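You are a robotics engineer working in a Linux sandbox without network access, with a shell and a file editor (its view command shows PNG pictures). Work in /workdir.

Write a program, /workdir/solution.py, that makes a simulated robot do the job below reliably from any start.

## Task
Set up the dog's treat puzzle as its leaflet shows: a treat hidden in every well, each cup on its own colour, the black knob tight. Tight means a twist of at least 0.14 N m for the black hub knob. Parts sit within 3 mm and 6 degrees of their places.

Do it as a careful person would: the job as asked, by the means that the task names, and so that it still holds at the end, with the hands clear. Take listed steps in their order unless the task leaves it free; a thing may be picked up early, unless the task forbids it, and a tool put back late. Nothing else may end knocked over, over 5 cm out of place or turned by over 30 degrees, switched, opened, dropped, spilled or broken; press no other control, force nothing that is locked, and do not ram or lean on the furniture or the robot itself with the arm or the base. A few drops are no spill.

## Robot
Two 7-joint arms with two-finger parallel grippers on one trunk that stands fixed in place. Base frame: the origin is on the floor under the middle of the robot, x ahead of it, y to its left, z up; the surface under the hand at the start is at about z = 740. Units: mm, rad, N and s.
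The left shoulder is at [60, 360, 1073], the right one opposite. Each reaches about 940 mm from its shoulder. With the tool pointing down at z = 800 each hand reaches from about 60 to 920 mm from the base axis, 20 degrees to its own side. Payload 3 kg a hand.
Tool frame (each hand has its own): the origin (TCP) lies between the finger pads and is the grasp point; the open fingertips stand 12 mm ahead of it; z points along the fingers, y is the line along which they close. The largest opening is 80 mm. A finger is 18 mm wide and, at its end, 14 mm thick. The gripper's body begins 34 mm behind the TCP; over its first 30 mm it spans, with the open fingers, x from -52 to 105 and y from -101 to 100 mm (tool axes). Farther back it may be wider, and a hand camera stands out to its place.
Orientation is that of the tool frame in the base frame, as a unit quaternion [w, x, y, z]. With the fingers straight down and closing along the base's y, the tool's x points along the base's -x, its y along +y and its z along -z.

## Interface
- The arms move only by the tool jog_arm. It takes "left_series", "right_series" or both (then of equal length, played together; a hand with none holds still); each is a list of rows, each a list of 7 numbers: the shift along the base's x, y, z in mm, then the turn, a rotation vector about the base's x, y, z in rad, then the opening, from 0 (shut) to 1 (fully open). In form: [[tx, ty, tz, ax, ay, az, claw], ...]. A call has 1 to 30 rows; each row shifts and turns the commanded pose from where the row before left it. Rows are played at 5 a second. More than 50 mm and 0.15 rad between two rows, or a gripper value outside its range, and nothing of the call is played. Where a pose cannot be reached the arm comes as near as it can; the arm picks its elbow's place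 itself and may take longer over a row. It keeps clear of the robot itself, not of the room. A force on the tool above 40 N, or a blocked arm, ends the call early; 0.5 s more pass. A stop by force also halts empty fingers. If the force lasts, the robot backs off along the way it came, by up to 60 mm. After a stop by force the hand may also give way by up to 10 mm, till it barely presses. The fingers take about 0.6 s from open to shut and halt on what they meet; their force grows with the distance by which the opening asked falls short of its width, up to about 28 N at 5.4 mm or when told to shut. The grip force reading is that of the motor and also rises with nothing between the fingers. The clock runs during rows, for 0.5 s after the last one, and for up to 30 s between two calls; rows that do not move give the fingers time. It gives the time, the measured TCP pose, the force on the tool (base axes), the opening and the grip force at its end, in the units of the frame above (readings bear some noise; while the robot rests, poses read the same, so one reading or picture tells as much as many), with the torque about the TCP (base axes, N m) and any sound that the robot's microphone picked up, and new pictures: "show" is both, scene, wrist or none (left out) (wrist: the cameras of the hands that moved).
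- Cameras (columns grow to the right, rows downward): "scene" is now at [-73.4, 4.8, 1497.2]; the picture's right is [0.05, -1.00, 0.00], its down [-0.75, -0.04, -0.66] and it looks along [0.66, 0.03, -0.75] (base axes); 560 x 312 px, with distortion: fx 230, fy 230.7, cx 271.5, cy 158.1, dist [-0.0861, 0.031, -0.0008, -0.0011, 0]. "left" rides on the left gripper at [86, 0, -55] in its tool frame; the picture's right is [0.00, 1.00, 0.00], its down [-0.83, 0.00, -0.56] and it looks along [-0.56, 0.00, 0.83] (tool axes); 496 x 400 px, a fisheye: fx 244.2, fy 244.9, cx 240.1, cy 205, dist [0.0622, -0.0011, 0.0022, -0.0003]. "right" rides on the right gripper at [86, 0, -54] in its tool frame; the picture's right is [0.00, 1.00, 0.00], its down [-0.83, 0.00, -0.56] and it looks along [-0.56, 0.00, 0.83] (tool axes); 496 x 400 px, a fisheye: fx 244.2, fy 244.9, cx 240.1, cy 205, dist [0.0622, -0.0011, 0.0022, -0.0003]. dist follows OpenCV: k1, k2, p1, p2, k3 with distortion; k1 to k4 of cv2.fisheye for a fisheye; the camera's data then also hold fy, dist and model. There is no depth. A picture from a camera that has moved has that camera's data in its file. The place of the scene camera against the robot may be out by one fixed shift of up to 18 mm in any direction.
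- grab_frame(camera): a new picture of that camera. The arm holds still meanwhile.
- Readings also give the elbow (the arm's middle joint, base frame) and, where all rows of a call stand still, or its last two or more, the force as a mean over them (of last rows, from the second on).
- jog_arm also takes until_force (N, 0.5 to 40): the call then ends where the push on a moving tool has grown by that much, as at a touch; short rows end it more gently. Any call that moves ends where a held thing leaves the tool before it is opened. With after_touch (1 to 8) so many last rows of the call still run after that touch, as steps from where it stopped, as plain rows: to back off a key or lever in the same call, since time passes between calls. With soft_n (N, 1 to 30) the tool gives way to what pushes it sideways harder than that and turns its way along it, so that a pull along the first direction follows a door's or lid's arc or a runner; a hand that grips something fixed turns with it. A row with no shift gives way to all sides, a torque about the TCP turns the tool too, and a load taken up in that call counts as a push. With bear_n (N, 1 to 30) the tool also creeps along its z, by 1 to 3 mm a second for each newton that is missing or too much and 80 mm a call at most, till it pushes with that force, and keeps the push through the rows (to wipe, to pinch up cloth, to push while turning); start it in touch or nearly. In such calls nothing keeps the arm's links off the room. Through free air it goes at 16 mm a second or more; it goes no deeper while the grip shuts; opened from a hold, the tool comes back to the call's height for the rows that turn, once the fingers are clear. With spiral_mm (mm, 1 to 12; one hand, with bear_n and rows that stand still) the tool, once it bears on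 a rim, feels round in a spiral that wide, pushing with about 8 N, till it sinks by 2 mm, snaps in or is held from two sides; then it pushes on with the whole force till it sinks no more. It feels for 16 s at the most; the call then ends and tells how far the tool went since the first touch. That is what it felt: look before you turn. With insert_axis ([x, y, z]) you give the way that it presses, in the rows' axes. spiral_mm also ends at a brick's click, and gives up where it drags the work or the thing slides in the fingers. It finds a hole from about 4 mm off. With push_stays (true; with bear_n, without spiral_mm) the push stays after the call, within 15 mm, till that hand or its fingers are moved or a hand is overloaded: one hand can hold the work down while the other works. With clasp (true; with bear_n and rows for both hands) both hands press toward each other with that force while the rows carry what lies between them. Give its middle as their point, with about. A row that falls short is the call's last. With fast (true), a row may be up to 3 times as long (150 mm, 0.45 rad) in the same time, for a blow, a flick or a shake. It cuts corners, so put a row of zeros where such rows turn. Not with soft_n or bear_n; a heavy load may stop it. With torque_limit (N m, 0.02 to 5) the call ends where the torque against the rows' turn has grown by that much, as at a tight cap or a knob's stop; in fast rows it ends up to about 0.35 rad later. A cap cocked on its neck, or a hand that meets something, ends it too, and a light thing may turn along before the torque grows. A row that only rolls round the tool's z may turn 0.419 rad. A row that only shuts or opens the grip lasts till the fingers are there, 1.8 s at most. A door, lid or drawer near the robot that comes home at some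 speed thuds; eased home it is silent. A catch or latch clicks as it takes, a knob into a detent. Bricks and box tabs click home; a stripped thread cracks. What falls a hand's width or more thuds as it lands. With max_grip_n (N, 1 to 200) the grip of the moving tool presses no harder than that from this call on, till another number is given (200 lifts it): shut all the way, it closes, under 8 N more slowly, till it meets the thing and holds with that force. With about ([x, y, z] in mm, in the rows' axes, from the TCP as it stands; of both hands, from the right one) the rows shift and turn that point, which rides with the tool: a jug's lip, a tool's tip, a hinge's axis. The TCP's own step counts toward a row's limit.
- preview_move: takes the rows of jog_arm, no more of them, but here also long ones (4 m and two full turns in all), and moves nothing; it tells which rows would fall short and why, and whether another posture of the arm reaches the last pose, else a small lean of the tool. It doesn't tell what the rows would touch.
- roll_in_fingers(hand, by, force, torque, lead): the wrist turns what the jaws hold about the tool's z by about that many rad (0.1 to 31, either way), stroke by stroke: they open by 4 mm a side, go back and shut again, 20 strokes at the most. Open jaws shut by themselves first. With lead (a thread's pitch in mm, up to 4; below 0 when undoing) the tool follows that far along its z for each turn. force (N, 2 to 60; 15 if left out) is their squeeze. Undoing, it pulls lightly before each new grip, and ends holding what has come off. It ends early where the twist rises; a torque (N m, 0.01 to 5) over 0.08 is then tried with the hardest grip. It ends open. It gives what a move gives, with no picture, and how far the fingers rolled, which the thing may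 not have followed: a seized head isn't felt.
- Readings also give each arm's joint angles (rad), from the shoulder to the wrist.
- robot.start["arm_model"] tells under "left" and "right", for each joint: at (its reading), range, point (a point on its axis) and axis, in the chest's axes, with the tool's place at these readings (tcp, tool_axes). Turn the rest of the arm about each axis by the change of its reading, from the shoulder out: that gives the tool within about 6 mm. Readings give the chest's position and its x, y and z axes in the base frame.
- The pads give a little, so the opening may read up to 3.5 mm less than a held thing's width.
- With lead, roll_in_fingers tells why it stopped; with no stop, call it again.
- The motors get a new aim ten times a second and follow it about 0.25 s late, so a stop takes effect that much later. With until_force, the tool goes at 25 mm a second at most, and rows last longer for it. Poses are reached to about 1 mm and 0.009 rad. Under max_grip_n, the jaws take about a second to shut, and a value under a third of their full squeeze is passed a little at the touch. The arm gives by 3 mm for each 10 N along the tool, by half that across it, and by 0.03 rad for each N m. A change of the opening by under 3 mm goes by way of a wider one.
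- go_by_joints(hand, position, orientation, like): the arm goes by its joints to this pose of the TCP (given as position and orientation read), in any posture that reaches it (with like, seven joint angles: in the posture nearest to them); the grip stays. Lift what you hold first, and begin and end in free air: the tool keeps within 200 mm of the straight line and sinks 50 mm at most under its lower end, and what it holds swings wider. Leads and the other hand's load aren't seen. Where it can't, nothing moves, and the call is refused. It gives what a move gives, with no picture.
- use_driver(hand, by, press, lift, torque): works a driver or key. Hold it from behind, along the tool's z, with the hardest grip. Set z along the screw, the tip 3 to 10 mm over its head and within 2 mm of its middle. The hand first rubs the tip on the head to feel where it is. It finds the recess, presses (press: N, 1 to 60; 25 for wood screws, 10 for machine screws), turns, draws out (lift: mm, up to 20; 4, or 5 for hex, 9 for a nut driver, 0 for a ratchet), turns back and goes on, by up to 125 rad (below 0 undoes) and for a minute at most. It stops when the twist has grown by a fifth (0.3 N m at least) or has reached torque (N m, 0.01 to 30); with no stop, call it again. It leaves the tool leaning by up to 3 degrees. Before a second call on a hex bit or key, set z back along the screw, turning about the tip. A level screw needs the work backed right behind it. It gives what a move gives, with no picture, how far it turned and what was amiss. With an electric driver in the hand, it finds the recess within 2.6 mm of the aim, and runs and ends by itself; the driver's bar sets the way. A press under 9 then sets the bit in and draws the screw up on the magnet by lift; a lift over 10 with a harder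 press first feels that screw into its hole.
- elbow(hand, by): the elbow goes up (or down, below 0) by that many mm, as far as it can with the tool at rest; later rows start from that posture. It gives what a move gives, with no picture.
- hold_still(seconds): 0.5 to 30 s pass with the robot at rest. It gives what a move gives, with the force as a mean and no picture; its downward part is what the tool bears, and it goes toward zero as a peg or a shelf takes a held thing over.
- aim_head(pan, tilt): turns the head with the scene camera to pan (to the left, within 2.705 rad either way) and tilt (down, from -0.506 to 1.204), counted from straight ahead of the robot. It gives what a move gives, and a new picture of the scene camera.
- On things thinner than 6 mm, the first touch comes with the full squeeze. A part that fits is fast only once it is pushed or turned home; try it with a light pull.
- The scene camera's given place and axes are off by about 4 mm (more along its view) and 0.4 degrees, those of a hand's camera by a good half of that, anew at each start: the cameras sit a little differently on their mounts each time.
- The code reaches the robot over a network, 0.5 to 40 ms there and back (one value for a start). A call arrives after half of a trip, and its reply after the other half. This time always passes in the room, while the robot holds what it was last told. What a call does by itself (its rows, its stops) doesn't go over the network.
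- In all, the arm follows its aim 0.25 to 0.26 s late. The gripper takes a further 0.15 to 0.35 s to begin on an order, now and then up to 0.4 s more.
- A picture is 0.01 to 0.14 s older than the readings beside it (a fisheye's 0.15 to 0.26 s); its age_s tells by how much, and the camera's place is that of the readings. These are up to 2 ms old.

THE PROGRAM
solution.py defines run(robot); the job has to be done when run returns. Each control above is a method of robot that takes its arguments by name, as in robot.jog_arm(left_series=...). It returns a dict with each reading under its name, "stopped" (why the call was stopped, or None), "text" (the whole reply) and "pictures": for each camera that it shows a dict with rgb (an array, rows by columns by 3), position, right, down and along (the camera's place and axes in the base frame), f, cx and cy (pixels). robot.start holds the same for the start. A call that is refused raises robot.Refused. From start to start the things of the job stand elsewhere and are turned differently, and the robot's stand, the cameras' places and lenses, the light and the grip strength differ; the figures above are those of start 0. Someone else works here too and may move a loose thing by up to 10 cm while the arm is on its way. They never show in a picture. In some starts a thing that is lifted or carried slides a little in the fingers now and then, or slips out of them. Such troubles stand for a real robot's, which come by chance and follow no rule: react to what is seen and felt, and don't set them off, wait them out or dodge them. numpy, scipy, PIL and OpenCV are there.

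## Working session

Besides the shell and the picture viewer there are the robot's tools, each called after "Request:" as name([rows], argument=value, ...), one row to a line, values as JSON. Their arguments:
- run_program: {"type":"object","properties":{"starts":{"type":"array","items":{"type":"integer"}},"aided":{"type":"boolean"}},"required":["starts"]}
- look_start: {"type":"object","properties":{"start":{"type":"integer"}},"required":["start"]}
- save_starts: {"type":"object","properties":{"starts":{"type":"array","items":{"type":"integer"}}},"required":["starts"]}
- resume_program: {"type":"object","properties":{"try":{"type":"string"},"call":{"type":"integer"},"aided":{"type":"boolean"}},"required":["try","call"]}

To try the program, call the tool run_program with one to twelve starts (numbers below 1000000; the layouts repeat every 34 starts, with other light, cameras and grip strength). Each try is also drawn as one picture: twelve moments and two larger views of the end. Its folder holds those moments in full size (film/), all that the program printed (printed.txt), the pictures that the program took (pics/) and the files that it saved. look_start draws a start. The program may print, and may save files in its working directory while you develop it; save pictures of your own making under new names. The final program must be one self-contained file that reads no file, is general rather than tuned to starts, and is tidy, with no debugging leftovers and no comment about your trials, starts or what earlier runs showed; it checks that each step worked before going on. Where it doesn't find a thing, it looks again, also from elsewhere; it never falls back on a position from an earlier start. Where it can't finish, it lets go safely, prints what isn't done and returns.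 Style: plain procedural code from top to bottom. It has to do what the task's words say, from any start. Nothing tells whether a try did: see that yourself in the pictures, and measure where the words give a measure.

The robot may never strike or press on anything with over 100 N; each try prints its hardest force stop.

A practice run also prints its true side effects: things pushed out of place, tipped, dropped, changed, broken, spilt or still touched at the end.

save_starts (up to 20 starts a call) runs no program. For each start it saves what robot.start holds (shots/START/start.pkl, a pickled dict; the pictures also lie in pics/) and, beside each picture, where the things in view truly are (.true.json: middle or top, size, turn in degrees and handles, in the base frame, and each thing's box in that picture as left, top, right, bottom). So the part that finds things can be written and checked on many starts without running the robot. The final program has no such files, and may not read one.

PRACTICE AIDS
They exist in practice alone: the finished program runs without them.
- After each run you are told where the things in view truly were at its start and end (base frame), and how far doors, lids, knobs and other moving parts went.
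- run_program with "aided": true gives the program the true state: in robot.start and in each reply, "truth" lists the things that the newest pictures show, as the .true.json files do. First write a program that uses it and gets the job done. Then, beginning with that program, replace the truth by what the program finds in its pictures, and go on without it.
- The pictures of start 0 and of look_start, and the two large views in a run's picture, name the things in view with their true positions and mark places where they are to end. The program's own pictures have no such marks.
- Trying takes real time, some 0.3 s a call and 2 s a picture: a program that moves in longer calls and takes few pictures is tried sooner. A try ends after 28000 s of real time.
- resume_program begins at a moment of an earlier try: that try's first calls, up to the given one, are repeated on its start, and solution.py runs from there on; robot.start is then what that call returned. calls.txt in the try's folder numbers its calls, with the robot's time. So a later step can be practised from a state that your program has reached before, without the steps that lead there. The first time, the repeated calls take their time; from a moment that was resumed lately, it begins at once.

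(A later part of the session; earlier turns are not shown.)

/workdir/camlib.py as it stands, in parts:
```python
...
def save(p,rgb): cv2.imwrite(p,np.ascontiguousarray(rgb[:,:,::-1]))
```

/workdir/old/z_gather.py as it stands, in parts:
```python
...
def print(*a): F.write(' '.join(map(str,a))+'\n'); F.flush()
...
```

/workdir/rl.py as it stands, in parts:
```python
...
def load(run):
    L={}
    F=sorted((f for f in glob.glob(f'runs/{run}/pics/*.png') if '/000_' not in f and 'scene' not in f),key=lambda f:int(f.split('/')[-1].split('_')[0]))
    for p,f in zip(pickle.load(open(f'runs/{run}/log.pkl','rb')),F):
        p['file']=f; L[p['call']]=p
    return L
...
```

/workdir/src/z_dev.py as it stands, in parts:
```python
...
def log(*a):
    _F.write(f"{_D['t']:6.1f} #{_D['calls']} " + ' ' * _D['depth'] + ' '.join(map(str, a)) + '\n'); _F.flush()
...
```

Request:
run_program(starts=[0,20,17,1,14,22,2,9,19,21,28,32], aided=true)

```text
start 0: the program ran to its end; ended at 463 s after 198 calls; force stops 0; side effects: none; picture: runs/014_start0/film.png
truly, at the start (base frame, mm): liver treat middle [369.0, 18.0, 748.0], turned 26.0 degrees; liver treat middle [504.0, -88.0, 757.0], turned -47.0 degrees; liver treat middle [446.0, 48.0, 751.0], turned -89.0 degrees; liver treat middle [404.0, 114.0, 748.0], turned -31.0 degrees; liver treat middle [477.0, 184.0, 757.0], turned -15.0 degrees; liver treat middle [475.0, 318.0, 757.0], turned -25.0 degrees; liver treat middle [478.0, 94.0, 757.0], turned 144.0 degrees; red hiding cup middle [808.0, -280.0, 762.0], turned 22.0 degrees; yellow hiding cup middle [720.0, -178.0, 766.0], turned -90.0 degrees; green hiding cup middle [880.0, -207.0, 757.0], turned -149.0 degrees; orange sliding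 cover middle [384.0, 255.0, 755.0], turned 160.0 degrees; white locking peg middle [498.0, -183.0, 771.0], turned -158.0 degrees; orange sliding cover middle [585.0, 397.0, 764.0], turned -90.0 degrees; white locking peg middle [484.0, -139.0, 771.0], turned 2.0 degrees; purple spinner wheel middle [710.0, 352.0, 759.0], turned -90.0 degrees; black hub knob middle [416.0, -25.0, 749.0], turned 2.0 degrees
truly, at the end (base frame, mm): liver treat middle [369.0, 18.0, 748.0], turned 26.0 degrees; liver treat middle [504.0, -88.0, 757.0], turned -47.0 degrees; liver treat middle [446.0, 48.0, 751.0], turned -89.0 degrees; liver treat middle [404.0, 114.0, 748.0], turned -31.0 degrees; liver treat middle [477.0, 184.0, 757.0], turned -15.0 degrees; liver treat middle [475.0, 318.0, 757.0], turned -25.0 degrees; liver treat middle [478.0, 94.0, 757.0], turned 144.0 degrees; red hiding cup middle [808.0, -280.0, 762.0], turned 22.0 degrees; yellow hiding cup middle [720.0, -178.0, 766.0], turned -90.0 degrees; green hiding cup middle [880.0, -207.0, 757.0], turned -149.0 degrees; orange sliding cover middle [384.0, 255.0, 755.0], turned 160.0 degrees; white locking peg middle [498.0, -183.0, 771.0], turned -158.0 degrees; orange sliding cover middle [585.0, 397.0, 764.0], turned -90.0 degrees; white locking peg middle [484.0, -139.0, 771.0], turned 2.0 degrees; purple spinner wheel middle [655.0, 103.0, 786.0], turned -89.0 degrees; black hub knob middle [655.0, 103.0, 806.0], turned 40.0 degrees
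Not done: 7 x treat not in place, 2 x cover not in place, 2 x peg not in place, 1 x green cup not in place, 1 x yellow cup not in place, 1 x red cup not in place.

start 20: the program ran to its end; ended at 584 s after 1107 calls; force stops 0; side effects: none; picture: runs/014_start20/film.png
truly, at the start (base frame, mm): liver treat middle [495.0, 65.0, 757.0], turned 17.0 degrees; liver treat middle [366.0, -29.0, 748.0], turned -65.0 degrees; liver treat middle [371.0, 58.0, 748.0], turned -36.0 degrees; liver treat middle [383.0, 173.0, 748.0], turned 148.0 degrees; liver treat middle [496.0, -161.0, 757.0], turned -24.0 degrees; liver treat middle [489.0, -74.0, 757.0], turned -139.0 degrees; liver treat middle [466.0, -213.0, 757.0], turned -33.0 degrees; red hiding cup middle [805.0, -292.0, 762.0], turned -166.0 degrees; yellow hiding cup middle [720.0, -228.0, 766.0], turned -90.0 degrees; green hiding cup middle [720.0, -303.0, 766.0], turned -90.0 degrees; orange sliding cover middle [449.0, 204.0, 762.0], turned -76.0 degrees; white locking peg middle [377.0, -84.0, 762.0], turned 98.0 degrees; orange sliding cover middle [471.0, 289.0, 764.0], turned 20.0 degrees; white locking peg middle [445.0, -49.0, 762.0], turned 82.0 degrees; purple spinner wheel middle [710.0, 302.0, 759.0], turned -90.0 degrees; black hub knob middle [505.0, -279.0, 757.0], turned -8.0 degrees
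truly, at the end (base frame, mm): liver treat middle [495.0, 65.0, 757.0], turned 17.0 degrees; liver treat middle [366.0, -29.0, 748.0], turned -65.0 degrees; liver treat middle [371.0, 58.0, 748.0], turned -36.0 degrees; liver treat middle [383.0, 173.0, 748.0], turned 148.0 degrees; liver treat middle [496.0, -161.0, 757.0], turned -24.0 degrees; liver treat middle [489.0, -74.0, 757.0], turned -139.0 degrees; liver treat middle [466.0, -213.0, 757.0], turned -33.0 degrees; red hiding cup middle [805.0, -292.0, 762.0], turned -166.0 degrees; yellow hiding cup middle [720.0, -228.0, 766.0], turned -90.0 degrees; green hiding cup middle [732.0, 52.0, 793.0], turned -105.0 degrees; orange sliding cover middle [706.0, 147.0, 791.0], turned -90.0 degrees; white locking peg middle [667.0, -43.0, 782.0], turned 132.0 degrees; orange sliding cover middle [706.0, -43.0, 791.0], turned 90.0 degrees; white locking peg middle [668.0, 147.0, 782.0], turned 127.0 degrees; purple spinner wheel middle [656.0, 52.0, 786.0], turned -90.0 degrees; black hub knob middle [505.0, -279.0, 757.0], turned -8.0 degrees
Not done: 7 x treat not in place, 1 x knob not in place, 1 x yellow cup not in place, 1 x red cup not in place, the knob not tight.

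start 17: the program ran to its end; ended at 1091 s after 642 calls; force stops 0; side effects: none; picture: runs/014_start17/film.png
truly, at the start (base frame, mm): liver treat middle [487.0, 216.0, 757.0], turned 60.0 degrees; liver treat middle [414.0, -25.0, 748.0], turned 65.0 degrees; liver treat middle [505.0, 262.0, 757.0], turned 111.0 degrees; liver treat middle [481.0, -130.0, 757.0], turned -47.0 degrees; liver treat middle [491.0, 15.0, 757.0], turned 160.0 degrees; liver treat middle [474.0, 79.0, 757.0], turned -56.0 degrees; liver treat middle [423.0, 111.0, 748.0], turned 29.0 degrees; red hiding cup middle [720.0, -203.0, 766.0], turned -90.0 degrees; yellow hiding cup middle [807.0, -269.0, 762.0], turned 78.0 degrees; green hiding cup middle [788.0, -333.0, 766.0], turned 177.0 degrees; orange sliding cover middle [340.0, 65.0, 755.0], turned -90.0 degrees; white locking peg middle [398.0, -82.0, 762.0], turned -79.0 degrees; orange sliding cover middle [585.0, 297.0, 764.0], turned -90.0 degrees; white locking peg middle [476.0, -315.0, 771.0], turned -95.0 degrees; purple spinner wheel middle [710.0, 252.0, 759.0], turned -90.0 degrees; black hub knob middle [489.0, -218.0, 757.0], turned -179.0 degrees
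truly, at the end (base frame, mm): liver treat middle [728.0, 1.0, 767.0], turned 30.0 degrees; liver treat middle [584.0, 34.0, 767.0], turned 81.0 degrees; liver treat middle [585.0, -34.0, 767.0], turned -31.0 degrees; red hiding cup middle [584.0, 35.0, 793.0], turned -30.0 degrees; yellow hiding cup middle [584.0, -34.0, 793.0], turned 134.0 degrees; green hiding cup middle [729.0, 1.0, 793.0], turned 162.0 degrees; orange sliding cover middle [704.0, -95.0, 791.0], turned 90.0 degrees; white locking peg middle [666.0, 95.0, 782.0], turned -10.0 degrees; orange sliding cover middle [703.0, 95.0, 791.0], turned -90.0 degrees; white locking peg middle [666.0, -95.0, 782.0], turned -101.0 degrees; purple spinner wheel middle [654.0, 1.0, 786.0], turned -89.0 degrees; black hub knob middle [653.0, 0.0, 806.0], turned -149.0 degrees
The puzzle is set up.

start 1: the program ran to its end; ended at 1367 s after 654 calls; force stops 0; side effects: none; picture: runs/014_start1/film.png
truly, at the start (base frame, mm): liver treat middle [447.0, 147.0, 751.0], turned 89.0 degrees; liver treat middle [515.0, 32.0, 757.0], turned -85.0 degrees; liver treat middle [470.0, 282.0, 757.0], turned -35.0 degrees; liver treat middle [417.0, -7.0, 748.0], turned 125.0 degrees; liver treat middle [471.0, 40.0, 757.0], turned -13.0 degrees; liver treat middle [371.0, -64.0, 748.0], turned 57.0 degrees; liver treat middle [483.0, -190.0, 757.0], turned -132.0 degrees; red hiding cup middle [720.0, -203.0, 766.0], turned -90.0 degrees; yellow hiding cup middle [720.0, -278.0, 766.0], turned -90.0 degrees; green hiding cup middle [389.0, -208.0, 757.0], turned -55.0 degrees; orange sliding cover middle [402.0, 80.0, 755.0], turned -135.0 degrees; white locking peg middle [783.0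, -266.0, 771.0], turned 117.0 degrees; orange sliding cover middle [585.0, 297.0, 764.0], turned -90.0 degrees; white locking peg middle [782.0, -323.0, 760.0], turned -129.0 degrees; purple spinner wheel middle [710.0, 252.0, 759.0], turned -90.0 degrees; black hub knob middle [462.0, -128.0, 757.0], turned -167.0 degrees
truly, at the end (base frame, mm): red hiding cup middle [720.0, -203.0, 766.0], turned -90.0 degrees; yellow hiding cup middle [720.0, -278.0, 766.0], turned -90.0 degrees; green hiding cup middle [298.0, -189.0, 757.0], turned -140.0 degrees; orange sliding cover middle [697.0, -95.0, 791.0], turned -91.0 degrees; white locking peg middle [660.0, 94.0, 782.0], turned 101.0 degrees; orange sliding cover middle [698.0, 94.0, 791.0], turned -90.0 degrees; white locking peg middle [659.0, -101.0, 795.0], turned 43.0 degrees; purple spinner wheel middle [647.0, 0.0, 786.0], turned -90.0 degrees; black hub knob middle [647.0, 0.0, 806.0], turned 47.0 degrees
Stopped: there is no spot to put the green cup down.
Not done: 1 x green cup not in place, 1 x yellow cup not in place, 1 x red cup not in place.

start 14: the program ran to its end; ended at 515 s after 318 calls; force stops 0; side effects: none; picture: runs/014_start14/film.png
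truly, at the start (base frame, mm): liver treat middle [561.0, 250.0, 757.0], turned 85.0 degrees; liver treat middle [856.0, 312.0, 751.0], turned 90.0 degrees; liver treat middle [554.0, 44.0, 757.0], turned 65.0 degrees; liver treat middle [428.0, 166.0, 748.0], turned -39.0 degrees; liver treat middle [547.0, -215.0, 757.0], turned -62.0 degrees; liver treat middle [467.0, 84.0, 748.0], turned -156.0 degrees; liver treat middle [562.0, -38.0, 757.0], turned 176.0 degrees; red hiding cup middle [424.0, -67.0, 757.0], turned -42.0 degrees; yellow hiding cup middle [770.0, -228.0, 766.0], turned -90.0 degrees; green hiding cup middle [850.0, -320.0, 763.0], turned 68.0 degrees; orange sliding cover middle [488.0, 221.0, 760.0], turned -24.0 degrees; white locking peg middle [523.0, -256.0, 771.0], turned -94.0 degrees; orange sliding cover middle [503.0, 322.0, 762.0], turned 150.0 degrees; white locking peg middle [871.0, -210.0, 751.0], turned 94.0 degrees; purple spinner wheel middle [760.0, 302.0, 759.0], turned -90.0 degrees; black hub knob middle [500.0, -70.0, 754.0], turned -69.0 degrees
truly, at the end (base frame, mm): liver treat middle [755.0, 147.0, 767.0], turned 72.0 degrees; liver treat middle [613.0, 268.0, 757.0], turned -63.0 degrees; liver treat middle [704.0, 81.0, 767.0], turned 64.0 degrees; liver treat middle [636.0, 18.0, 767.0], turned -39.0 degrees; liver treat middle [781.0, 52.0, 767.0], turned -16.0 degrees; liver treat middle [704.0, 23.0, 767.0], turned -170.0 degrees; red hiding cup middle [424.0, -67.0, 757.0], turned -42.0 degrees; yellow hiding cup middle [770.0, -228.0, 766.0], turned -90.0 degrees; green hiding cup middle [850.0, -320.0, 763.0], turned 68.0 degrees; orange sliding cover middle [488.0, 221.0, 760.0], turned -24.0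 degrees; white locking peg middle [523.0, -256.0, 771.0], turned -94.0 degrees; orange sliding cover middle [502.0, 322.0, 762.0], turned 150.0 degrees; white locking peg middle [871.0, -210.0, 751.0], turned 94.0 degrees; purple spinner wheel middle [760.0, 302.0, 759.0], turned -90.0 degrees; black hub knob middle [500.0, -70.0, 754.0], turned -69.0 degrees; birch puzzle board middle [675.0, 52.0, 750.0], turned -90.0 degrees
Stopped: there is no spot to put the treat down.
Not done: 1 x treat not in place, 2 x cover not in place, 2 x peg not in place, 1 x wheel not in place, 1 x knob not in place, 1 x green cup not in place, 1 x yellow cup not in place, 1 x red cup not in place, the knob not tight.

start 22: the program ran to its end; ended at 1152 s after 1240 calls; force stops 0; side effects: none; picture: runs/014_start22/film.png
truly, at the start (base frame, mm): liver treat middle [448.0, -45.0, 748.0], turned -171.0 degrees; liver treat middle [443.0, -3.0, 751.0], turned 93.0 degrees; liver treat middle [509.0, 208.0, 757.0], turned 7.0 degrees; liver treat middle [360.0, 22.0, 748.0], turned -12.0 degrees; liver treat middle [396.0, -25.0, 748.0], turned -78.0 degrees; liver treat middle [521.0, -231.0, 757.0], turned 57.0 degrees; liver treat middle [360.0, -108.0, 748.0], turned 46.0 degrees; red hiding cup middle [720.0, -253.0, 766.0], turned -90.0 degrees; yellow hiding cup middle [720.0, -328.0, 766.0], turned -90.0 degrees; green hiding cup middle [818.0, -346.0, 757.0], turned 114.0 degrees; orange sliding cover middle [585.0, 167.0, 764.0], turned -90.0 degrees; white locking peg middle [417.0, -86.0, 751.0], turned -102.0 degrees; orange sliding cover middle [585.0, 247.0, 764.0], turned -90.0 degrees; white locking peg middle [468.0, -279.0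, 771.0], turned 104.0 degrees; purple spinner wheel middle [710.0, 202.0, 759.0], turned -90.0 degrees; black hub knob middle [480.0, -347.0, 757.0], turned 127.0 degrees
truly, at the end (base frame, mm): liver treat middle [582.0, -10.0, 767.0], turned -112.0 degrees; liver treat middle [725.0, -42.0, 767.0], turned -26.0 degrees; liver treat middle [583.0, -80.0, 767.0], turned 48.0 degrees; red hiding cup middle [582.0, -11.0, 793.0], turned -28.0 degrees; yellow hiding cup middle [582.0, -80.0, 793.0], turned -74.0 degrees; green hiding cup middle [728.0, -43.0, 793.0], turned 100.0 degrees; orange sliding cover middle [700.0, 51.0, 791.0], turned 91.0 degrees; white locking peg middle [666.0, -140.0, 782.0], turned 130.0 degrees; orange sliding cover middle [704.0, -139.0, 791.0], turned -89.0 degrees; white locking peg middle [663.0, 50.0, 782.0], turned 75.0 degrees; purple spinner wheel middle [652.0, -45.0, 786.0], turned -89.0 degrees; black hub knob middle [652.0, -44.0, 806.0], turned 158.0 degrees; birch puzzle board middle [625.0, -48.0, 750.0], turned -90.0 degrees; treat puzzle base middle [652.0, -44.0, 779.0], turned -89.0 degrees
solution.py:1459: RuntimeWarning: Mean of empty slice.
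  key=lambda found: found[1].mean())
  ret = ret.dtype.type(ret / rcount)
The puzzle is set up.

start 2: the program ran to its end; ended at 1126 s after 668 calls; force stops 0; side effects: none; picture: runs/014_start2/film.png
truly, at the start (base frame, mm): liver treat middle [562.0, -86.0, 757.0], turned 64.0 degrees; liver treat middle [542.0, 286.0, 757.0], turned -27.0 degrees; liver treat middle [575.0, -179.0, 757.0], turned -1.0 degrees; liver treat middle [572.0, -290.0, 757.0], turned -45.0 degrees; liver treat middle [433.0, 122.0, 748.0], turned 166.0 degrees; liver treat middle [559.0, 53.0, 757.0], turned 92.0 degrees; liver treat middle [449.0, 45.0, 748.0], turned 138.0 degrees; red hiding cup middle [539.0, -17.0, 766.0], turned 45.0 degrees; yellow hiding cup middle [770.0, -228.0, 766.0], turned -90.0 degrees; green hiding cup middle [770.0, -303.0, 766.0], turned -90.0 degrees; orange sliding cover middle [535.0, 228.0, 764.0], turned -179.0 degrees; white locking peg middle [828.0, -363.0, 762.0], turned -15.0 degrees; orange sliding cover middle [535.0, 368.0, 764.0], turned 27.0 degrees; white locking peg middle [496.0, -150.0, 762.0], turned -39.0 degrees; purple spinner wheel middle [760.0, 302.0, 759.0], turned -90.0 degrees; black hub knob middle [845.0, -207.0, 756.0], turned 174.0 degrees
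truly, at the end (base frame, mm): liver treat middle [779.0, 52.0, 767.0], turned -27.0 degrees; liver treat middle [634.0, 85.0, 767.0], turned -14.0 degrees; liver treat middle [635.0, 19.0, 767.0], turned 167.0 degrees; red hiding cup middle [636.0, 84.0, 793.0], turned 90.0 degrees; yellow hiding cup middle [634.0, 18.0, 793.0], turned -90.0 degrees; green hiding cup middle [780.0, 52.0, 793.0], turned -105.0 degrees; orange sliding cover middle [755.0, 146.0, 791.0], turned -90.0 degrees; white locking peg middle [716.0, -43.0, 782.0], turned -60.0 degrees; orange sliding cover middle [755.0, -43.0, 791.0], turned 90.0 degrees; white locking peg middle [717.0, 147.0, 782.0], turned 20.0 degrees; purple spinner wheel middle [705.0, 52.0, 786.0], turned -90.0 degrees; black hub knob middle [705.0, 51.0, 806.0], turned -126.0 degrees
The puzzle is set up.

start 9: the program ran to its end; ended at 1269 s after 1047 calls; force stops 0; side effects: none; picture: runs/014_start9/film.png
truly, at the start (base frame, mm): liver treat middle [595.0, 101.0, 757.0], turned 61.0 degrees; liver treat middle [461.0, 140.0, 748.0], turned 90.0 degrees; liver treat middle [576.0, 171.0, 757.0], turned 92.0 degrees; liver treat middle [545.0, -7.0, 748.0], turned 41.0 degrees; liver treat middle [508.0, 146.0, 748.0], turned -5.0 degrees; liver treat middle [547.0, 44.0, 751.0], turned -90.0 degrees; liver treat middle [614.0, -27.0, 757.0], turned -58.0 degrees; red hiding cup middle [903.0, -182.0, 763.0], turned 73.0 degrees; yellow hiding cup middle [592.0, -167.0, 766.0], turned -92.0 degrees; green hiding cup middle [820.0, -203.0, 766.0], turned -90.0 degrees; orange sliding cover middle [537.0, 278.0, 760.0], turned -52.0 degrees; white locking peg middle [579.0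, -115.0, 771.0], turned -105.0 degrees; orange sliding cover middle [545.0, 349.0, 761.0], turned -80.0 degrees; white locking peg middle [725.0, -133.0, 771.0], turned -90.0 degrees; purple spinner wheel middle [810.0, 402.0, 759.0], turned -90.0 degrees; black hub knob middle [545.0, -65.0, 749.0], turned 119.0 degrees
truly, at the end (base frame, mm): red hiding cup middle [684.0, 185.0, 793.0], turned 60.0 degrees; yellow hiding cup middle [686.0, 118.0, 793.0], turned -122.0 degrees; green hiding cup middle [830.0, 151.0, 793.0], turned -30.0 degrees; orange sliding cover middle [805.0, 246.0, 791.0], turned 90.0 degrees; white locking peg middle [767.0, 56.0, 782.0], turned -14.0 degrees; orange sliding cover middle [805.0, 57.0, 791.0], turned -90.0 degrees; white locking peg middle [767.0, 246.0, 782.0], turned -45.0 degrees; purple spinner wheel middle [756.0, 152.0, 786.0], turned -90.0 degrees; black hub knob middle [755.0, 152.0, 806.0], turned -109.0 degrees
solution.py:1459: RuntimeWarning: Mean of empty slice.
  key=lambda found: found[1].mean())
  ret = ret.dtype.type(ret / rcount)
The puzzle is set up.

start 19: the program ran to its end; ended at 1949 s after 1071 calls; force stops 0; side effects: none; picture: runs/014_start19/film.png
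truly, at the start (base frame, mm): liver treat middle [482.0, 91.0, 748.0], turned 71.0 degrees; liver treat middle [539.0, 119.0, 751.0], turned 83.0 degrees; liver treat middle [464.0, 155.0, 748.0], turned -35.0 degrees; liver treat middle [585.0, 261.0, 757.0], turned 6.0 degrees; liver treat middle [612.0, 44.0, 757.0], turned 152.0 degrees; liver treat middle [575.0, -106.0, 757.0], turned 92.0 degrees; liver treat middle [540.0, -52.0, 751.0], turned 95.0 degrees; red hiding cup middle [579.0, -167.0, 766.0], turned 69.0 degrees; yellow hiding cup middle [905.0, -308.0, 762.0], turned -67.0 degrees; green hiding cup middle [820.0, -303.0, 766.0], turned -90.0 degrees; orange sliding cover middle [529.0, 27.0, 755.0], turned 59.0 degrees; white locking peg middle [725.0, -163.0, 771.0], turned -90.0 degrees; orange sliding cover middle [596.0, 169.0, 764.0], turned 171.0 degrees; white locking peg middle [438.0, -28.0, 762.0], turned 117.0 degrees; purple spinner wheel middle [810.0, 302.0, 759.0], turned -90.0 degrees; black hub knob middle [588.0, -273.0, 757.0], turned 171.0 degrees
truly, at the end (base frame, mm): liver treat middle [756.0, 22.0, 767.0], turned 72.0 degrees; liver treat middle [687.0, 84.0, 767.0], turned -83.0 degrees; liver treat middle [756.0, 79.0, 767.0], turned 6.0 degrees; red hiding cup middle [579.0, -167.0, 766.0], turned 69.0 degrees; yellow hiding cup middle [905.0, -308.0, 762.0], turned -67.0 degrees; green hiding cup middle [820.0, -303.0, 766.0], turned -90.0 degrees; orange sliding cover middle [786.0, -44.0, 791.0], turned 90.0 degrees; white locking peg middle [725.0, -163.0, 771.0], turned -90.0 degrees; orange sliding cover middle [807.0, 145.0, 791.0], turned -90.0 degrees; white locking peg middle [438.0, -28.0, 762.0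], turned 117.0 degrees; purple spinner wheel middle [810.0, 302.0, 759.0], turned -90.0 degrees; black hub knob middle [588.0, -273.0, 757.0], turned 171.0 degrees
Stopped: a cover couldn't be brought to its place.
Not done: 1 x cover not in place, 2 x peg not in place, 1 x wheel not in place, 1 x knob not in place, 1 x green cup not in place, 1 x yellow cup not in place, 1 x red cup not in place, the knob not tight.

start 21: the program ran to its end; ended at 1209 s after 681 calls; force stops 0; side effects: none; picture: runs/014_start21/film.png
truly, at the start (base frame, mm): liver treat middle [580.0, 404.0, 757.0], turned -161.0 degrees; liver treat middle [546.0, -17.0, 752.0], turned -59.0 degrees; liver treat middle [599.0, 35.0, 757.0], turned 81.0 degrees; liver treat middle [601.0, 340.0, 757.0], turned 38.0 degrees; liver treat middle [474.0, 301.0, 748.0], turned 6.0 degrees; liver treat middle [490.0, 67.0, 748.0], turned 30.0 degrees; liver treat middle [432.0, 25.0, 748.0], turned -105.0 degrees; red hiding cup middle [578.0, -156.0, 766.0], turned 123.0 degrees; yellow hiding cup middle [820.0, -178.0, 766.0], turned -90.0 degrees; green hiding cup middle [884.0, -243.0, 766.0], turned -176.0 degrees; orange sliding cover middle [491.0, 213.0, 755.0], turned 154.0 degrees; white locking peg middle [488.0, 133.0, 762.0], turned -88.0 degrees; orange sliding cover middle [685.0, 397.0, 764.0], turned -90.0 degrees; white locking peg middle [613.0, -229.0, 771.0], turned 7.0 degrees; purple spinner wheel middle [810.0, 352.0, 759.0], turned -90.0 degrees; black hub knob middle [589.0, 176.0, 757.0], turned 47.0 degrees
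truly, at the end (base frame, mm): liver treat middle [809.0, 105.0, 767.0], turned -148.0 degrees; liver treat middle [667.0, 141.0, 767.0], turned 5.0 degrees; liver treat middle [667.0, 74.0, 767.0], turned -91.0 degrees; red hiding cup middle [578.0, -156.0, 766.0], turned 123.0 degrees; yellow hiding cup middle [820.0, -178.0, 766.0], turned -90.0 degrees; green hiding cup middle [884.0, -243.0, 766.0], turned -176.0 degrees; orange sliding cover middle [783.0, 10.0, 791.0], turned -91.0 degrees; white locking peg middle [748.0, 200.0, 782.0], turned -44.0 degrees; orange sliding cover middle [786.0, 200.0, 791.0], turned -91.0 degrees; white locking peg middle [745.0, 10.0, 782.0], turned -35.0 degrees; purple spinner wheel middle [735.0, 105.0, 786.0], turned -90.0 degrees; black hub knob middle [735.0, 105.0, 806.0], turned -129.0 degrees
Stopped: a knob couldn't be brought to its place.
Not done: 1 x knob not in place, 1 x green cup not in place, 1 x yellow cup not in place, 1 x red cup not in place.

start 28: the program ran to its end; ended at 1075 s after 745 calls; force stops 0; side effects: none; picture: runs/014_start28/film.png
truly, at the start (base frame, mm): liver treat middle [604.0, 190.0, 757.0], turned -178.0 degrees; liver treat middle [607.0, 388.0, 757.0], turned -118.0 degrees; liver treat middle [466.0, 103.0, 748.0], turned -83.0 degrees; liver treat middle [529.0, 207.0, 748.0], turned 47.0 degrees; liver treat middle [584.0, 116.0, 757.0], turned -65.0 degrees; liver treat middle [512.0, 142.0, 748.0], turned 110.0 degrees; liver treat middle [547.0, -122.0, 748.0], turned 132.0 degrees; red hiding cup middle [820.0, -103.0, 766.0], turned -90.0 degrees; yellow hiding cup middle [906.0, -197.0, 762.0], turned 99.0 degrees; green hiding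 cup middle [820.0, -253.0, 766.0], turned -90.0 degrees; orange sliding cover middle [535.0, 354.0, 759.0], turned 90.0 degrees; white locking peg middle [725.0, -113.0, 771.0], turned -90.0 degrees; orange sliding cover middle [473.0, 274.0, 755.0], turned 29.0 degrees; white locking peg middle [600.0, -158.0, 771.0], turned -21.0 degrees; purple spinner wheel middle [810.0, 352.0, 759.0], turned -90.0 degrees; black hub knob middle [550.0, -52.0, 754.0], turned 102.0 degrees
truly, at the end (base frame, mm): red hiding cup middle [684.0, 135.0, 793.0], turned -75.0 degrees; yellow hiding cup middle [685.0, 67.0, 793.0], turned 144.0 degrees; green hiding cup middle [830.0, 101.0, 793.0], turned -15.0 degrees; orange sliding cover middle [805.0, 196.0, 791.0], turned 90.0 degrees; white locking peg middle [767.0, 196.0, 782.0], turned -30.0 degrees; orange sliding cover middle [805.0, 7.0, 791.0], turned 90.0 degrees; white locking peg middle [767.0, 7.0, 782.0], turned 39.0 degrees; purple spinner wheel middle [754.0, 102.0, 786.0], turned -90.0 degrees; black hub knob middle [754.0, 101.0, 808.0], turned 63.0 degrees
Not done: the knob not tight.

start 32: the program ran to its end; ended at 478 s after 288 calls; force stops 0; side effects: none; picture: runs/014_start32/film.png
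truly, at the start (base frame, mm): liver treat middle [497.0, 249.0, 751.0], turned 91.0 degrees; liver treat middle [545.0, -92.0, 757.0], turned -176.0 degrees; liver treat middle [500.0, 67.0, 752.0], turned 135.0 degrees; liver treat middle [479.0, 145.0, 748.0], turned 155.0 degrees; liver treat middle [446.0, -109.0, 748.0], turned 112.0 degrees; liver treat middle [494.0, -175.0, 748.0], turned -162.0 degrees; liver treat middle [500.0, -37.0, 752.0], turned 35.0 degrees; red hiding cup middle [427.0, -46.0, 757.0], turned 30.0 degrees; yellow hiding cup middle [770.0, -278.0, 766.0], turned -90.0 degrees; green hiding cup middle [770.0, -353.0, 766.0], turned -90.0 degrees; orange sliding cover middle [635.0, 217.0, 764.0], turned -90.0 degrees; white locking peg middle [927.0, -365.0, 762.0], turned 153.0 degrees; orange sliding cover middle [635.0, 297.0, 764.0], turned -90.0 degrees; white locking peg middle [543.0, -131.0, 771.0], turned 171.0 degrees; purple spinner wheel middle [760.0, 252.0, 759.0], turned -90.0 degrees; black hub knob middle [555.0, -232.0, 757.0], turned 83.0 degrees
truly, at the end (base frame, mm): liver treat middle [497.0, 220.0, 751.0], turned 133.0 degrees; liver treat middle [755.0, 97.0, 767.0], turned -116.0 degrees; liver treat middle [704.0, -29.0, 767.0], turned -87.0 degrees; liver treat middle [704.0, 30.0, 767.0], turned 91.0 degrees; red hiding cup middle [427.0, -46.0, 757.0], turned 30.0 degrees; yellow hiding cup middle [770.0, -278.0, 766.0], turned -90.0 degrees; green hiding cup middle [770.0, -353.0, 766.0], turned -90.0 degrees; orange sliding cover middle [635.0, 217.0, 764.0], turned -90.0 degrees; white locking peg middle [927.0, -365.0, 762.0], turned 153.0 degrees; orange sliding cover middle [635.0, 297.0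, 764.0], turned -90.0 degrees; white locking peg middle [543.0, -131.0, 771.0], turned 171.0 degrees; purple spinner wheel middle [760.0, 252.0, 759.0], turned -90.0 degrees; birch puzzle board middle [675.0, 2.0, 750.0], turned -90.0 degrees; treat puzzle base middle [705.0, 2.0, 779.0], turned -90.0 degrees
Stopped: there is no spot to put the treat down.
Not done: 1 x treat not in place, 2 x cover not in place, 2 x peg not in place, 1 x wheel not in place, 1 x knob not in place, 1 x green cup not in place, 1 x yellow cup not in place, 1 x red cup not in place, the knob not tight.
```

```bash
cd /workdir; cat > lg.sh <<'E'
#!/bin/bash
# lg.sh run [from [to]] : log lines by call number
awk -v a=${2:-0} -v b=${3:-99999} '{ if (match($2,/^#[0-9]+$/)) n=substr($2,2)+0; if (n>=a && n<=b) print }' runs/$1/log.txt | grep -v '^        [a-z]' | sed -E "s/ F \[[^]]*\] T \[[^]]*\]//; s/jog_arm //; s/\{'until_force': ([0-9]+)\}/uf\1/; s/ +/ /g; s/\| STOP TOUCH/TOUCH/; s/^ *[0-9.]+ //" | cut -c1-${W:-170}
E
chmod +x lg.sh; W=420 ./lg.sh 014_start0 | grep -E 'fit_mount|touch_deck|ring_of|FAKE|turn_wheel|offset_of|roll_in|ON|OFF|knob.,|lower|real'; echo; ./lg.sh 014_start20 | grep -E 'FAKE|lower|spiral|INSERT|offset_of|locate|follow_base -> F|NOT SET|real|PREVIEW' | awk '/PREVIEW/{n++; if(n>2) next} {print} END{print n}'
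```

```text
#19 fit_mount -> [655.8 101.6 775.8] yaw -0.09 mount [ 1.3 -1.4 1.5] [-0.1 -0.3 0. ] [78 76 80 78 80 80]
#53 fit_mount -> [655. 101.9 776. ] yaw 0.04 mount [1.6 0.6 1.5] [-0.1 0. 0. ] [80 81 75 77 80 81]
#71 touch_deck -> 775.9
#71 fit_mount -> [655.8 101.5 775.9] yaw -0.01 mount [ 1. -1.3 1.4] [-0. -0.2 0. ] [78 76 80 78 80 79 81 81]
#71 fit_mount -> [655. 101.9 775.9] yaw 0.03 mount [1.6 0.4 1.6] [-0.1 0. 0. ] [80 81 75 77 80 81 79 80]
#71 ring_of -> green (75, 0)
#71 ring_of -> yellow (-69.6, -34)
#71 ring_of -> red (-69.6, 34)
#92 lower -> 0.7 ([ 0. 0.1 10. ] l0 y-0.1) xy[-0.5 -0.3]
#92 FAKE YAW
#101 offset_of -> wheel ([ 0.5 -0.1 0.1] l2 y32.4) [57 54] fill0.85 goal-true err[ 0.4 1.1 -0.1] t0 y-62.0
#101 turn_wheel 32.4
#114 offset_of -> wheel ([-0.6 0.3 1. ] l1 y1.3) [57 56] fill0.83 goal-true err[ 1. -0.2 -0.1] t0 y-89.0
#133 lower -> 0.3 ([-0.1 -0.3 37. ] l0 y14.9) xy[0.1 1. ]
#134 > roll_in_fingers {'hand': 'left', 'by': 31, 'force': 20, 'torque': 0.2, 'lead': 1.2} [-0.3 0.1 40.9] w 45.6 | None fingers rolled: 18.675 / strokes: 7
#135 > roll_in_fingers {'hand': 'left', 'by': 31, 'force': 20, 'torque': 0.2, 'lead': 1.2} [ 0.5 0.6 38.6] w 45.1 | None fingers rolled: 15.708 / strokes: 6
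#136 > roll_in_fingers {'hand': 'left', 'by': 31, 'force': 20, 'torque': 0.2, 'lead': 1.2} [ 0.4 1.1 38.2] w 45.7 | STOP fingers rolled: 3.229 / strokes: 4 / stopped: the twist at the wrist rose to the torque asked for
#146 [('wheel', [655.0, 103.0, 786.0], -89.0), ('knob', [655.0, 103.0, 806.0], 17.0)]
#151 ON -95.1:-0.02 -95.5:0.14 -95.8:0.19 -96.5:0.18 -96.6:0.25
#152 [('wheel', [655.0, 103.0, 786.0], -89.0), ('knob', [655.0, 103.0, 806.0], 16.0)]
#182 OFF -96.6:-0.08 -95.9:-0.15 -94.8:-0.20 -94.1:-0.24 -93.4:-0.21 -92.5:-0.22 -91.5:-0.23 -90.5:-0.16 -89.8:-0.18 -89.1:-0.16 -88.1:-0.19 -87.2:-0.19 -86.2:-0.14 -85.5:-0.16 -84.9:-0.21 -83.7:-0.13 -83.1:-0.17 -81.8:-0.16 -81.1:-0.16 -80.3:-0.13 -79.4:-0.16 -78.6:-0.13 -77.7:-0.07 -76.9:-0.12 -76.0:-0.07 -75.0:-0.08 -74.3:-0.09 -73.4:-0.08 -72.5:-0.10 -71.6:-0.08
#183 [('wheel', [655.0, 103.0, 786.0], -89.0), ('knob', [655.0, 103.0, 806.0], 40.0)]
#191 offset_of -> knob ([-0. 0.1 0.2] l0 y0.0) [74 77] fill0.79 goal-true err[-0.2 -0.4 -0.1] t0 y40.0
#197 offset_of -> wheel ([0.1 0.5 1.1] l1 y1.4) [71 58] fill0.85 goal-true err[-0.2 -0.3 -0.1] t0 y-89.0
#198 real 768.2561507225037 cpu 73.909136755

#86 FAKE ERROR
#91 lower -> 6.9 ([-48.1 97.8 15. ] l0 y-0.3) xy[0.5 0.1]
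#93 lower -> 7.0 ([-48.1 97.8 15. ] l0 y-0.3) xy[0.2 0.1]
#94 > {'bear_n': 5, 'spiral_mm': 2.5, 'insert_axis': [0, 0, -1]} [-47.3 95.1 25. ] w 17.3 | STOP the left tool went since the first touch: [0.4, -2.5, -7.2] / stopped in 
#109 offset_of -> cover ([ 0.4 -0.5 -0.2] l1 y0.3) [98 99] fill0.99 goal-true err[-0.7 1. 0.1] t0 y-90.0
#124 FAKE ERROR
#127 lower -> 6.9 ([-48.1 -93. 15. ] l0 y-179.5) xy[ 0.2 -0. ]
#129 lower -> 7.0 ([-48.1 -93. 15. ] l0 y-179.5) xy[-0.3 -0. ]
#130 > {'bear_n': 5, 'spiral_mm': 2.5, 'insert_axis': [0, 0, -1]} [-46.6 -95.3 25.3] w 17.1 | STOP the left tool went since the first touch: [1.3, -2.0, -7.1] / stopped i
#144 offset_of -> cover ([ 0.5 0.5 -0.1] l1 y-0.1) [99 97] fill0.98 goal-true err[-0.7 -0.1 0.1] t0 y90.0
#168 FAKE ERROR
#170 lower -> 15.8 ([13.2 97.1 6. ] l0 y45.0) xy[0.7 0.1]
#176 lower -> 15.1 ([13.2 97.1 6. ] l0 y45.0) xy[ 0.5 -0.7]
#177 > {'bear_n': 5, 'spiral_mm': 2.5, 'insert_axis': [0, 0, -1]} [12.7 96.2 24.3] w 21.9 | STOP the left tool went since the first touch: [-0.9, -0.6, -14.0] / stopped i
#185 offset_of -> peg ([0.5 0.6 1.4] l1 y0.0) [97 98] fill1.00 goal-true err[-0.4 -0.4 0.1] t0 y127.0
#201 PREVIEW right hand would fall short: row 4, 5, 6 (row 4: the arm would meet the other arm; short by 22.0 mm and 0.07 rad; no clear posture reaches the last pose from
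#202 PREVIEW right hand would fall short: row 2, 3, 4, 5, 6 (row 2: the arm would meet the other arm; short by 8.0 mm and 0.017 rad; no clear posture reaches the last pos
#1004 FAKE ERROR
#1006 lower -> 10.6 ([ 13.2 -93.8 12. ] l0 y30.3) xy[-0.1 -0.5]
#1010 lower -> 10.8 ([ 13.2 -93.8 12. ] l0 y30.3) xy[-0.6 0.3]
#1011 > {'bear_n': 5, 'spiral_mm': 2.5, 'insert_axis': [0, 0, -1]} [ 6.6 -98.9 25.8] w 21.8 | STOP the right tool went since the first touch: [-0.1, -2.0, -12.3] / stoppe
#1019 offset_of -> peg ([ 0.6 0.3 -0.5] l2 y0.0) [94 97] fill0.96 goal-true err[ 0.3 -0.7 0.1] t0 y132.0
#1035 FAKE ERROR
#1037 lower -> 30.4 ([ 1.1 2.6 10. ] l0 y0.1) xy[ 0.4 -0.2]
#1040 lower -> 20.1 ([ 1.1 2.6 10. ] l0 y0.1) xy[ 0.1 -0.8]
#1041 > {'bear_n': 5, 'spiral_mm': 2.5, 'insert_axis': [0, 0, -1]} [ 0.4 0.1 19.1] w 26.2 | STOP the left tool went since the first touch: [-0.2, -1.5, -20.5] / stopped i
#1049 offset_of -> wheel ([0.9 0.1 0.7] l1 y0.4) [57 54] fill0.85 goal-true err[-0.7 -0.2 0.1] t0 y-90.0
#1049 FAKE BASE MOVE
#1065 follow_base -> False [610.3 81.8 776.1] y8.74 [29]
#1065 locate_base right
#1071 follow_base -> False [610.3 81.8 776.1] y8.74 [26 26]
#1078 FAKE ERROR
#1082 lower -> 6.4 ([75.9 2.7 17. ] l0 y-14.8) xy[0.5 0.6]
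#1084 lower -> 6.5 ([75.9 2.7 17. ] l0 y-14.8) xy[0.4 0.3]
#1085 > {'bear_n': 5, 'spiral_mm': 2.5, 'insert_axis': [0, 0, -1]} [75.7 -0.6 27.3] w 40.8 | STOP the right tool went since the first touch: [0.1, -3.7, -6.9] / stopped i
#1093 offset_of -> green ([ 1.9 -0.4 -0.3] l1 y-0.0) [86 96] fill0.96 goal-true err[-1.8 -0.7 0.1] t0 y-105.0
#1099 offset_of -> wheel ([0.5 0.4 0.9] l1 y0.5) [56 42] fill0.79 goal-true err[-0.7 -0.8 0.1] t0 y-90.0
#1105 offset_of -> green ([ 1.7 -0.4 -1.1] l0 y-0.0) [93 94] fill0.97 goal-true err[-1.6 -0.5 0.1] t0 y-105.0
#1107 real 1286.7804336547852 cpu 147.402107579
750
```

```bash
cd /workdir; for r in 14 32; do echo == $r; ./lg.sh 014_start$r | grep -vE 'follow_base -> True|still_there -> \[' | tail -17; done; echo; for r in 17 1 14 22 2 9 19 21 28 32; do echo $r $(grep -c PREVIEW runs/014_start$r/log.txt) $(grep PREVIEW runs/014_start$r/log.txt | sed -E 's/.*\(row [0-9]+: ([^;]*);.*/\1/' | sort | uniq -c | cut -c1-70) $(tail -1 runs/014_start$r/log.txt | cut -d' ' -f3-); done
```

```text
== 14
#298 make_plan -> left ([-94.6 199.8 -9.3] l45 y180.0) o40 [([-90.3 199.8 -19. ] l0 y0.0) [-30 -15.0 0 15.0 30]]
#304 inspect -> left treat([-88.8 200.8 -16. ] l90 y179.5) s2.02 err[ 0.5 -0.1 -0.2] t90 y-91.0
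#304 make_plan -> left ([-93. 200.8 -9.3] l45 y179.5) o40 [([-90.4 239.8 -19. ] l0 y0.0) [-30 -15.0 0 15.0 30]]
#312 pick -> True w19.6 [treat ([-1.9 0. 8. ] l45 y-0.0)]
#312 put_aside left ([-90.4 239.8 -19. ] l0 y0.0) [-30 -15.0 0 15.0 30]
#313 > {} [-93. 215.7 80.2] w 19.6 | STOP the left forearm leant on something, up to 21 N / stops so far: 2 / stopped in row 12 (left hand): the arm was blocked (forearm 
#313 travel -> FAILED left ([-94.4 243.8 63.3] l30 y-45.0) ([-93. 215.7 80.2] l37 y-125.7) [-0.686, 0.545, 0.705, 2.189, -2.269, 0.143, -0.119]
#313 put_away left ([-69.6 33.9 -9. ] l0 y0.0)
#313 put_aside left ([-90.3 199.8 -19. ] l0 y0.0) [-30 -15.0 0 15.0 30]
#314 > {} [-93.2 210.7 72.3] w 19.6 | STOP the left forearm leant on something, up to 61 N / stops so far: 3 / stopped in row 6 (left hand): the arm was blocked (forearm 
#314 travel -> FAILED left ([-91.8 205.3 63.3] l30 y-75.0) ([-93.2 210.7 72.3] l30 y-107.2) [-0.62, 0.553, 0.564, 2.285, -1.306, -0.061, -0.738]
#314 put_away -> None
#314 clear_hands
#315 > uf3 [-94.6 208.3 19.1] w 19.6 | STOP the left forearm leant on something, up to 33 N / stops so far: 4 / stopped in row 20 (left hand): the arm was blocked (forear
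#318 > {} [-115.1 203.6 61.2] w 31.9 | STOP the left forearm leant on something, up to 97 N / hardest press of base, trunk or arm so far: 96 N / stops so far: 5 / stopped
#318 travel -> FAILED left ([-405.3 279. 244.2] l0 y0.0) ([-115.1 203.6 61.2] l29 y-108.4) [-0.555, 0.548, 0.499, 2.244, -1.71, -0.079, -0.335]
#318 real 1052.0144238471985 cpu 217.151895391
== 32
#271 PREVIEW right hand would fall short: row 3 (row 3: the arm would meet the other arm; short by 5.0 mm and 0.192 rad; another posture of the arm reaches the last pose)
#271 make_plan -> right ([-212.3 246.6 -19.4] l27 y2.4) o40 [([-240. 200. -28.] l0 y0.0) [-30 -15.0 0 15.0 30]]
#282 pick -> True w19.6 [treat ([-2.5 0. 6.8] l60 y180.0)]
#282 put_aside right ([-240. 200. -28.] l0 y0.0) [-30 -15.0 0 15.0 30]
#283 > {} [-220.5 234.8 71.2] w 19.6 | None right hand out of reach, approached as far as the arm can: row 10 (row 10: the arm would meet the other arm; short by 3.0 mm a
#283 travel -> FAILED right ([-242.2 202.1 63.8] l45 y135.0) ([-220.5 234.8 71.2] l30 y39.7) [1.012, 0.806, 0.03, 1.496, -0.733, 0.841, 0.841]
#283 put_away right ([-69.6 32.7 -9. ] l0 y0.2)
#283 put_aside right ([-160. 160. -19.] l0 y0.0) [-30 -15.0 0 15.0 30]
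#284 > {} [-217.3 229.5 72.4] w 19.6 | None right hand out of reach, approached as far as the arm can: row 2 (row 2: the arm would meet the other arm; short by 7.0 mm and
#284 travel -> FAILED right ([-162.2 162.1 63.8] l45 y135.0) ([-217.3 229.5 72.4] l30 y46.1) [0.583, 0.929, 0.628, 1.447, -1.199, 1.122, 0.873]
#284 put_away -> None
#284 clear_hands
#285 > uf3 [-217.5 230. -12.3] w 19.6 TOUCH 
#287 > {} [-229.5 241.8 19.9] w 32.1 | None right hand out of reach, approached as far as the arm can: row 4 (row 4: the arm would meet the other arm; short by 9.0 mm and
#288 > {} [-229.3 241.6 27.5] w 32.1 | None right hand out of reach, approached as far as the arm can: row 1 (row 1: the arm would meet the other arm; short by 19.0 mm an
#288 travel -> FAILED right ([-405.3 -331.9 244.1] l0 y0.0) ([-229.3 241.6 27.5] l30 y46.1) [0.654, 1.012, 0.572, 1.389, -1.213, 1.091, 0.911]
#288 real 894.5932371616364 cpu 142.17075829

17 0 real 1530.7718014717102 cpu 151.624563135
1 18 17 the arm would meet the other arm 1 the arm would meet the robot's body real 1975.5951344966888 cpu 469.085083307
14 41 41 the arm would meet the other arm #318 real 1052.0144238471985 cpu 217.151895391
22 596 596 the arm would meet the other arm real 1940.4318017959595 cpu 231.280113637
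2 3 3 the arm would meet the other arm real 1560.2342615127563 cpu 170.703872597
9 355 355 the arm would meet the other arm real 1978.341230392456 cpu 268.372791038
19 2 2 the arm would meet the other arm real 2573.275551557541 cpu 632.377606095
21 0 real 1710.6559586524963 cpu 288.09854547
28 129 129 the arm would meet the other arm real 1569.8450284004211 cpu 180.176377623
32 2 2 the arm would meet the other arm #288 real 894.5932371616364 cpu 142.17075829
```

```bash
cd /workdir; grep -n "leant" runs/014_start14/log.txt | cut -c1-620 | head -3; grep -l "leant\|blocked" runs/01[24]*/log.txt; W=230 ./lg.sh 014_start14 255 300 | grep -vE 'follow_base -> True|still_there -> \[|PREVIEW'; ls runs/014_start14/film; python3 - <<'E'
import pickle,numpy as np
st=pickle.load(open('/workdir/shots/14/start.pkl','rb')); print(st.keys()); m=st['arm_model']['left']
print(m if not isinstance(m,dict) else {k:v for k,v in m.items()})
E
```

```text
3:  68.0 #58  > jog_arm {} [ 95.1 328.  134.1] F [-0.6, -0.5, 0.6] T [0.02, 0.0, 0.02] w 60.0 | STOP the left forearm leant on something, up to 48 N / stops so far: 1 / stopped in row 4 (left hand): the arm was blocked; the commanded pose is now the measured one
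149: 499.8 #313    > jog_arm {} [-93.  215.7  80.2] F [0.5, -0.3, 0.0] T [-0.01, 0.01, -0.01] w 19.6 | STOP the left forearm leant on something, up to 21 N / stops so far: 2 / stopped in row 12 (left hand): the arm was blocked (forearm on something outside); the commanded pose is now the measured one
153: 505.9 #314     > jog_arm {} [-93.2 210.7  72.3] F [-0.5, -0.2, 0.4] T [0.03, 0.01, -0.03] w 19.6 | STOP the left forearm leant on something, up to 61 N / stops so far: 3 / stopped in row 6 (left hand): the arm was blocked (forearm on something outside); the commanded pose is now the measured one
runs/012_start17/log.txt
runs/014_start1/log.txt
runs/014_start14/log.txt
runs/014_start17/log.txt
runs/014_start22/log.txt
runs/014_start32/log.txt
#257 inspect -> left treat([-276.9 114.3 -28.1] l0 y0.0) s2.04 err[ 0.4 -0.6 -0.3] t0 y-39.0
#257 make_plan -> left ([-276.9 114.3 -16.1] l0 y-75.0) o40 None
#265 pick -> True w19.1 [treat ([ 0. -0. 11.8] l0 y-75.0)]
#267 check_hold -> ([-0.5 0.1 11.5] l0 y-75.0) pitch-0.1 err[ 0.4 -1.1 -0.1] t0 y-39.0 [95] [96] [96] [2]
#269 lower -> 0.5 ([-69.1 -33.9 7.5] l0 y0.1) xy[ 0.3 -0.4]
#277 offset_of -> treat ([ 0.7 -0.9 -1.4] l1 y-0.0) [73 48] fill0.78 goal-true err[-0.4 -1.1 -0.2] t0 y-39.0
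#277 bring treat [-69.6 34. -9. ] barred 0
#277 make_plan -> left ([150.7 259.6 -19. ] l8 y-0.1) o40 [([-90.3 199.8 -16. ] l90 y180.0) [-90 90]]
#283 inspect -> left treat([151.4 259.8 -24.9] l89 y-0.1) s2.07 err[ 0.7 -1.1 -0.1] t90 y90.0
#283 make_plan -> left ([150.5 259.8 -19. ] l9 y-0.1) o40 [([-90.3 199.8 -16. ] l90 y180.0) [-90 90]]
#291 pick -> True w19.5 [treat ([-0.5 -0. 5.7] l82 y-0.0)]
#291 put_aside left ([-90.3 199.8 -16. ] l90 y180.0) [-90 90]
#294 check_hold -> ([-0.6 0.3 5.5] l82 y-0.0) pitch-82.5 err[-1.4 -0.8 -1.1] t88 y-92.0 [93] [90] [89] [33]
#296 > uf2 [-89. 200.9 -11.4] w 19.5 TOUCH 
#296 lower -> -0.8 ([-90.3 199.8 -16. ] l90 y180.0) xy[0. 0.8]
#298 bring treat [-69.6 34. -9. ] barred 0
#298 make_plan -> left ([-94.6 199.8 -9.3] l45 y180.0) o40 [([-90.3 199.8 -19. ] l0 y0.0) [-30 -15.0 0 15.0 30]]
00_0s.png
01_18s.png
02_49s.png
03_66s.png
04_116s.png
05_150s.png
06_185s.png
07_231s.png
08_278s.png
09_328s.png
10_443s.png
11_515s.png
dict_keys(['stopped', 'text', 'time', 'left_position', 'left_orientation', 'left_ft_force', 'left_wrist_torque', 'left_grip_width', 'left_finger_force', 'left_joint angles', 'left_elbow', 'right_position', 'right_orientation', 'right_ft_force', 'right_wrist_torque', 'right_grip_width', 'right_finger_force', 'right_joint angles', 'right_elbow', 'chest position', 'chest axes', 'head pan, tilt', 'pictures', 'arm_model'])
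{'at': [0.09826, -0.28362, 0.10367, 2.5707, 0.0384, 0.85347, 0.17244], 'range': [[-2.86234, 2.86234], [-1.72788, 1.72788], [-2.86234, 2.86234], [0.10472, 3.03687], [-2.86234, 2.86234], [-0.57596, 3.12414], [-3.64774, 2.07694]], 'point': [[60.0, 360.0, 0.0], [60.0, 360.0, 0.0], [-28.0, 368.7, 303.4], [49.6, 352.5, 326.3], [387.5, 290.3, 136.0], [387.5, 290.3, 136.0], [474.1, 275.2, 29.0]], 'axis': [[0.0, 0.0, -1.0], [0.0981, 0.9952, 0.0], [0.2785, -0.0275, -0.96], [0.1965, 0.9801, 0.029], [-0.7423, 0.1294, 0.6574], [0.1717, 0.9852, 0.0], [0.0001, 0.0, 1.0]], 'slides': [False, False, False, False, False, False, False], 'tcp': [474.1, 275.2, -71.0], 'tool_axes': [[-1.0, 0.0002, 0.0001], [0.0002, 1.0, 0.0], [-0.0001, 0.0, -1.0]]}
```

```bash
cd /workdir; python3 - <<'E'
from PIL import Image
import glob
F=sorted(glob.glob('runs/014_start14/film/*.png'))[-2:]
I=[Image.open(f).convert('RGB') for f in F]; print([i.size for i in I])
I=[i.resize((840,468)) for i in I]; o=Image.new('RGB',(1680,468)); [o.paste(i,(840*k,0)) for k,i in enumerate(I)]; o.save('view/a.png')
E
```

```text
[(640, 400), (640, 400)]
```

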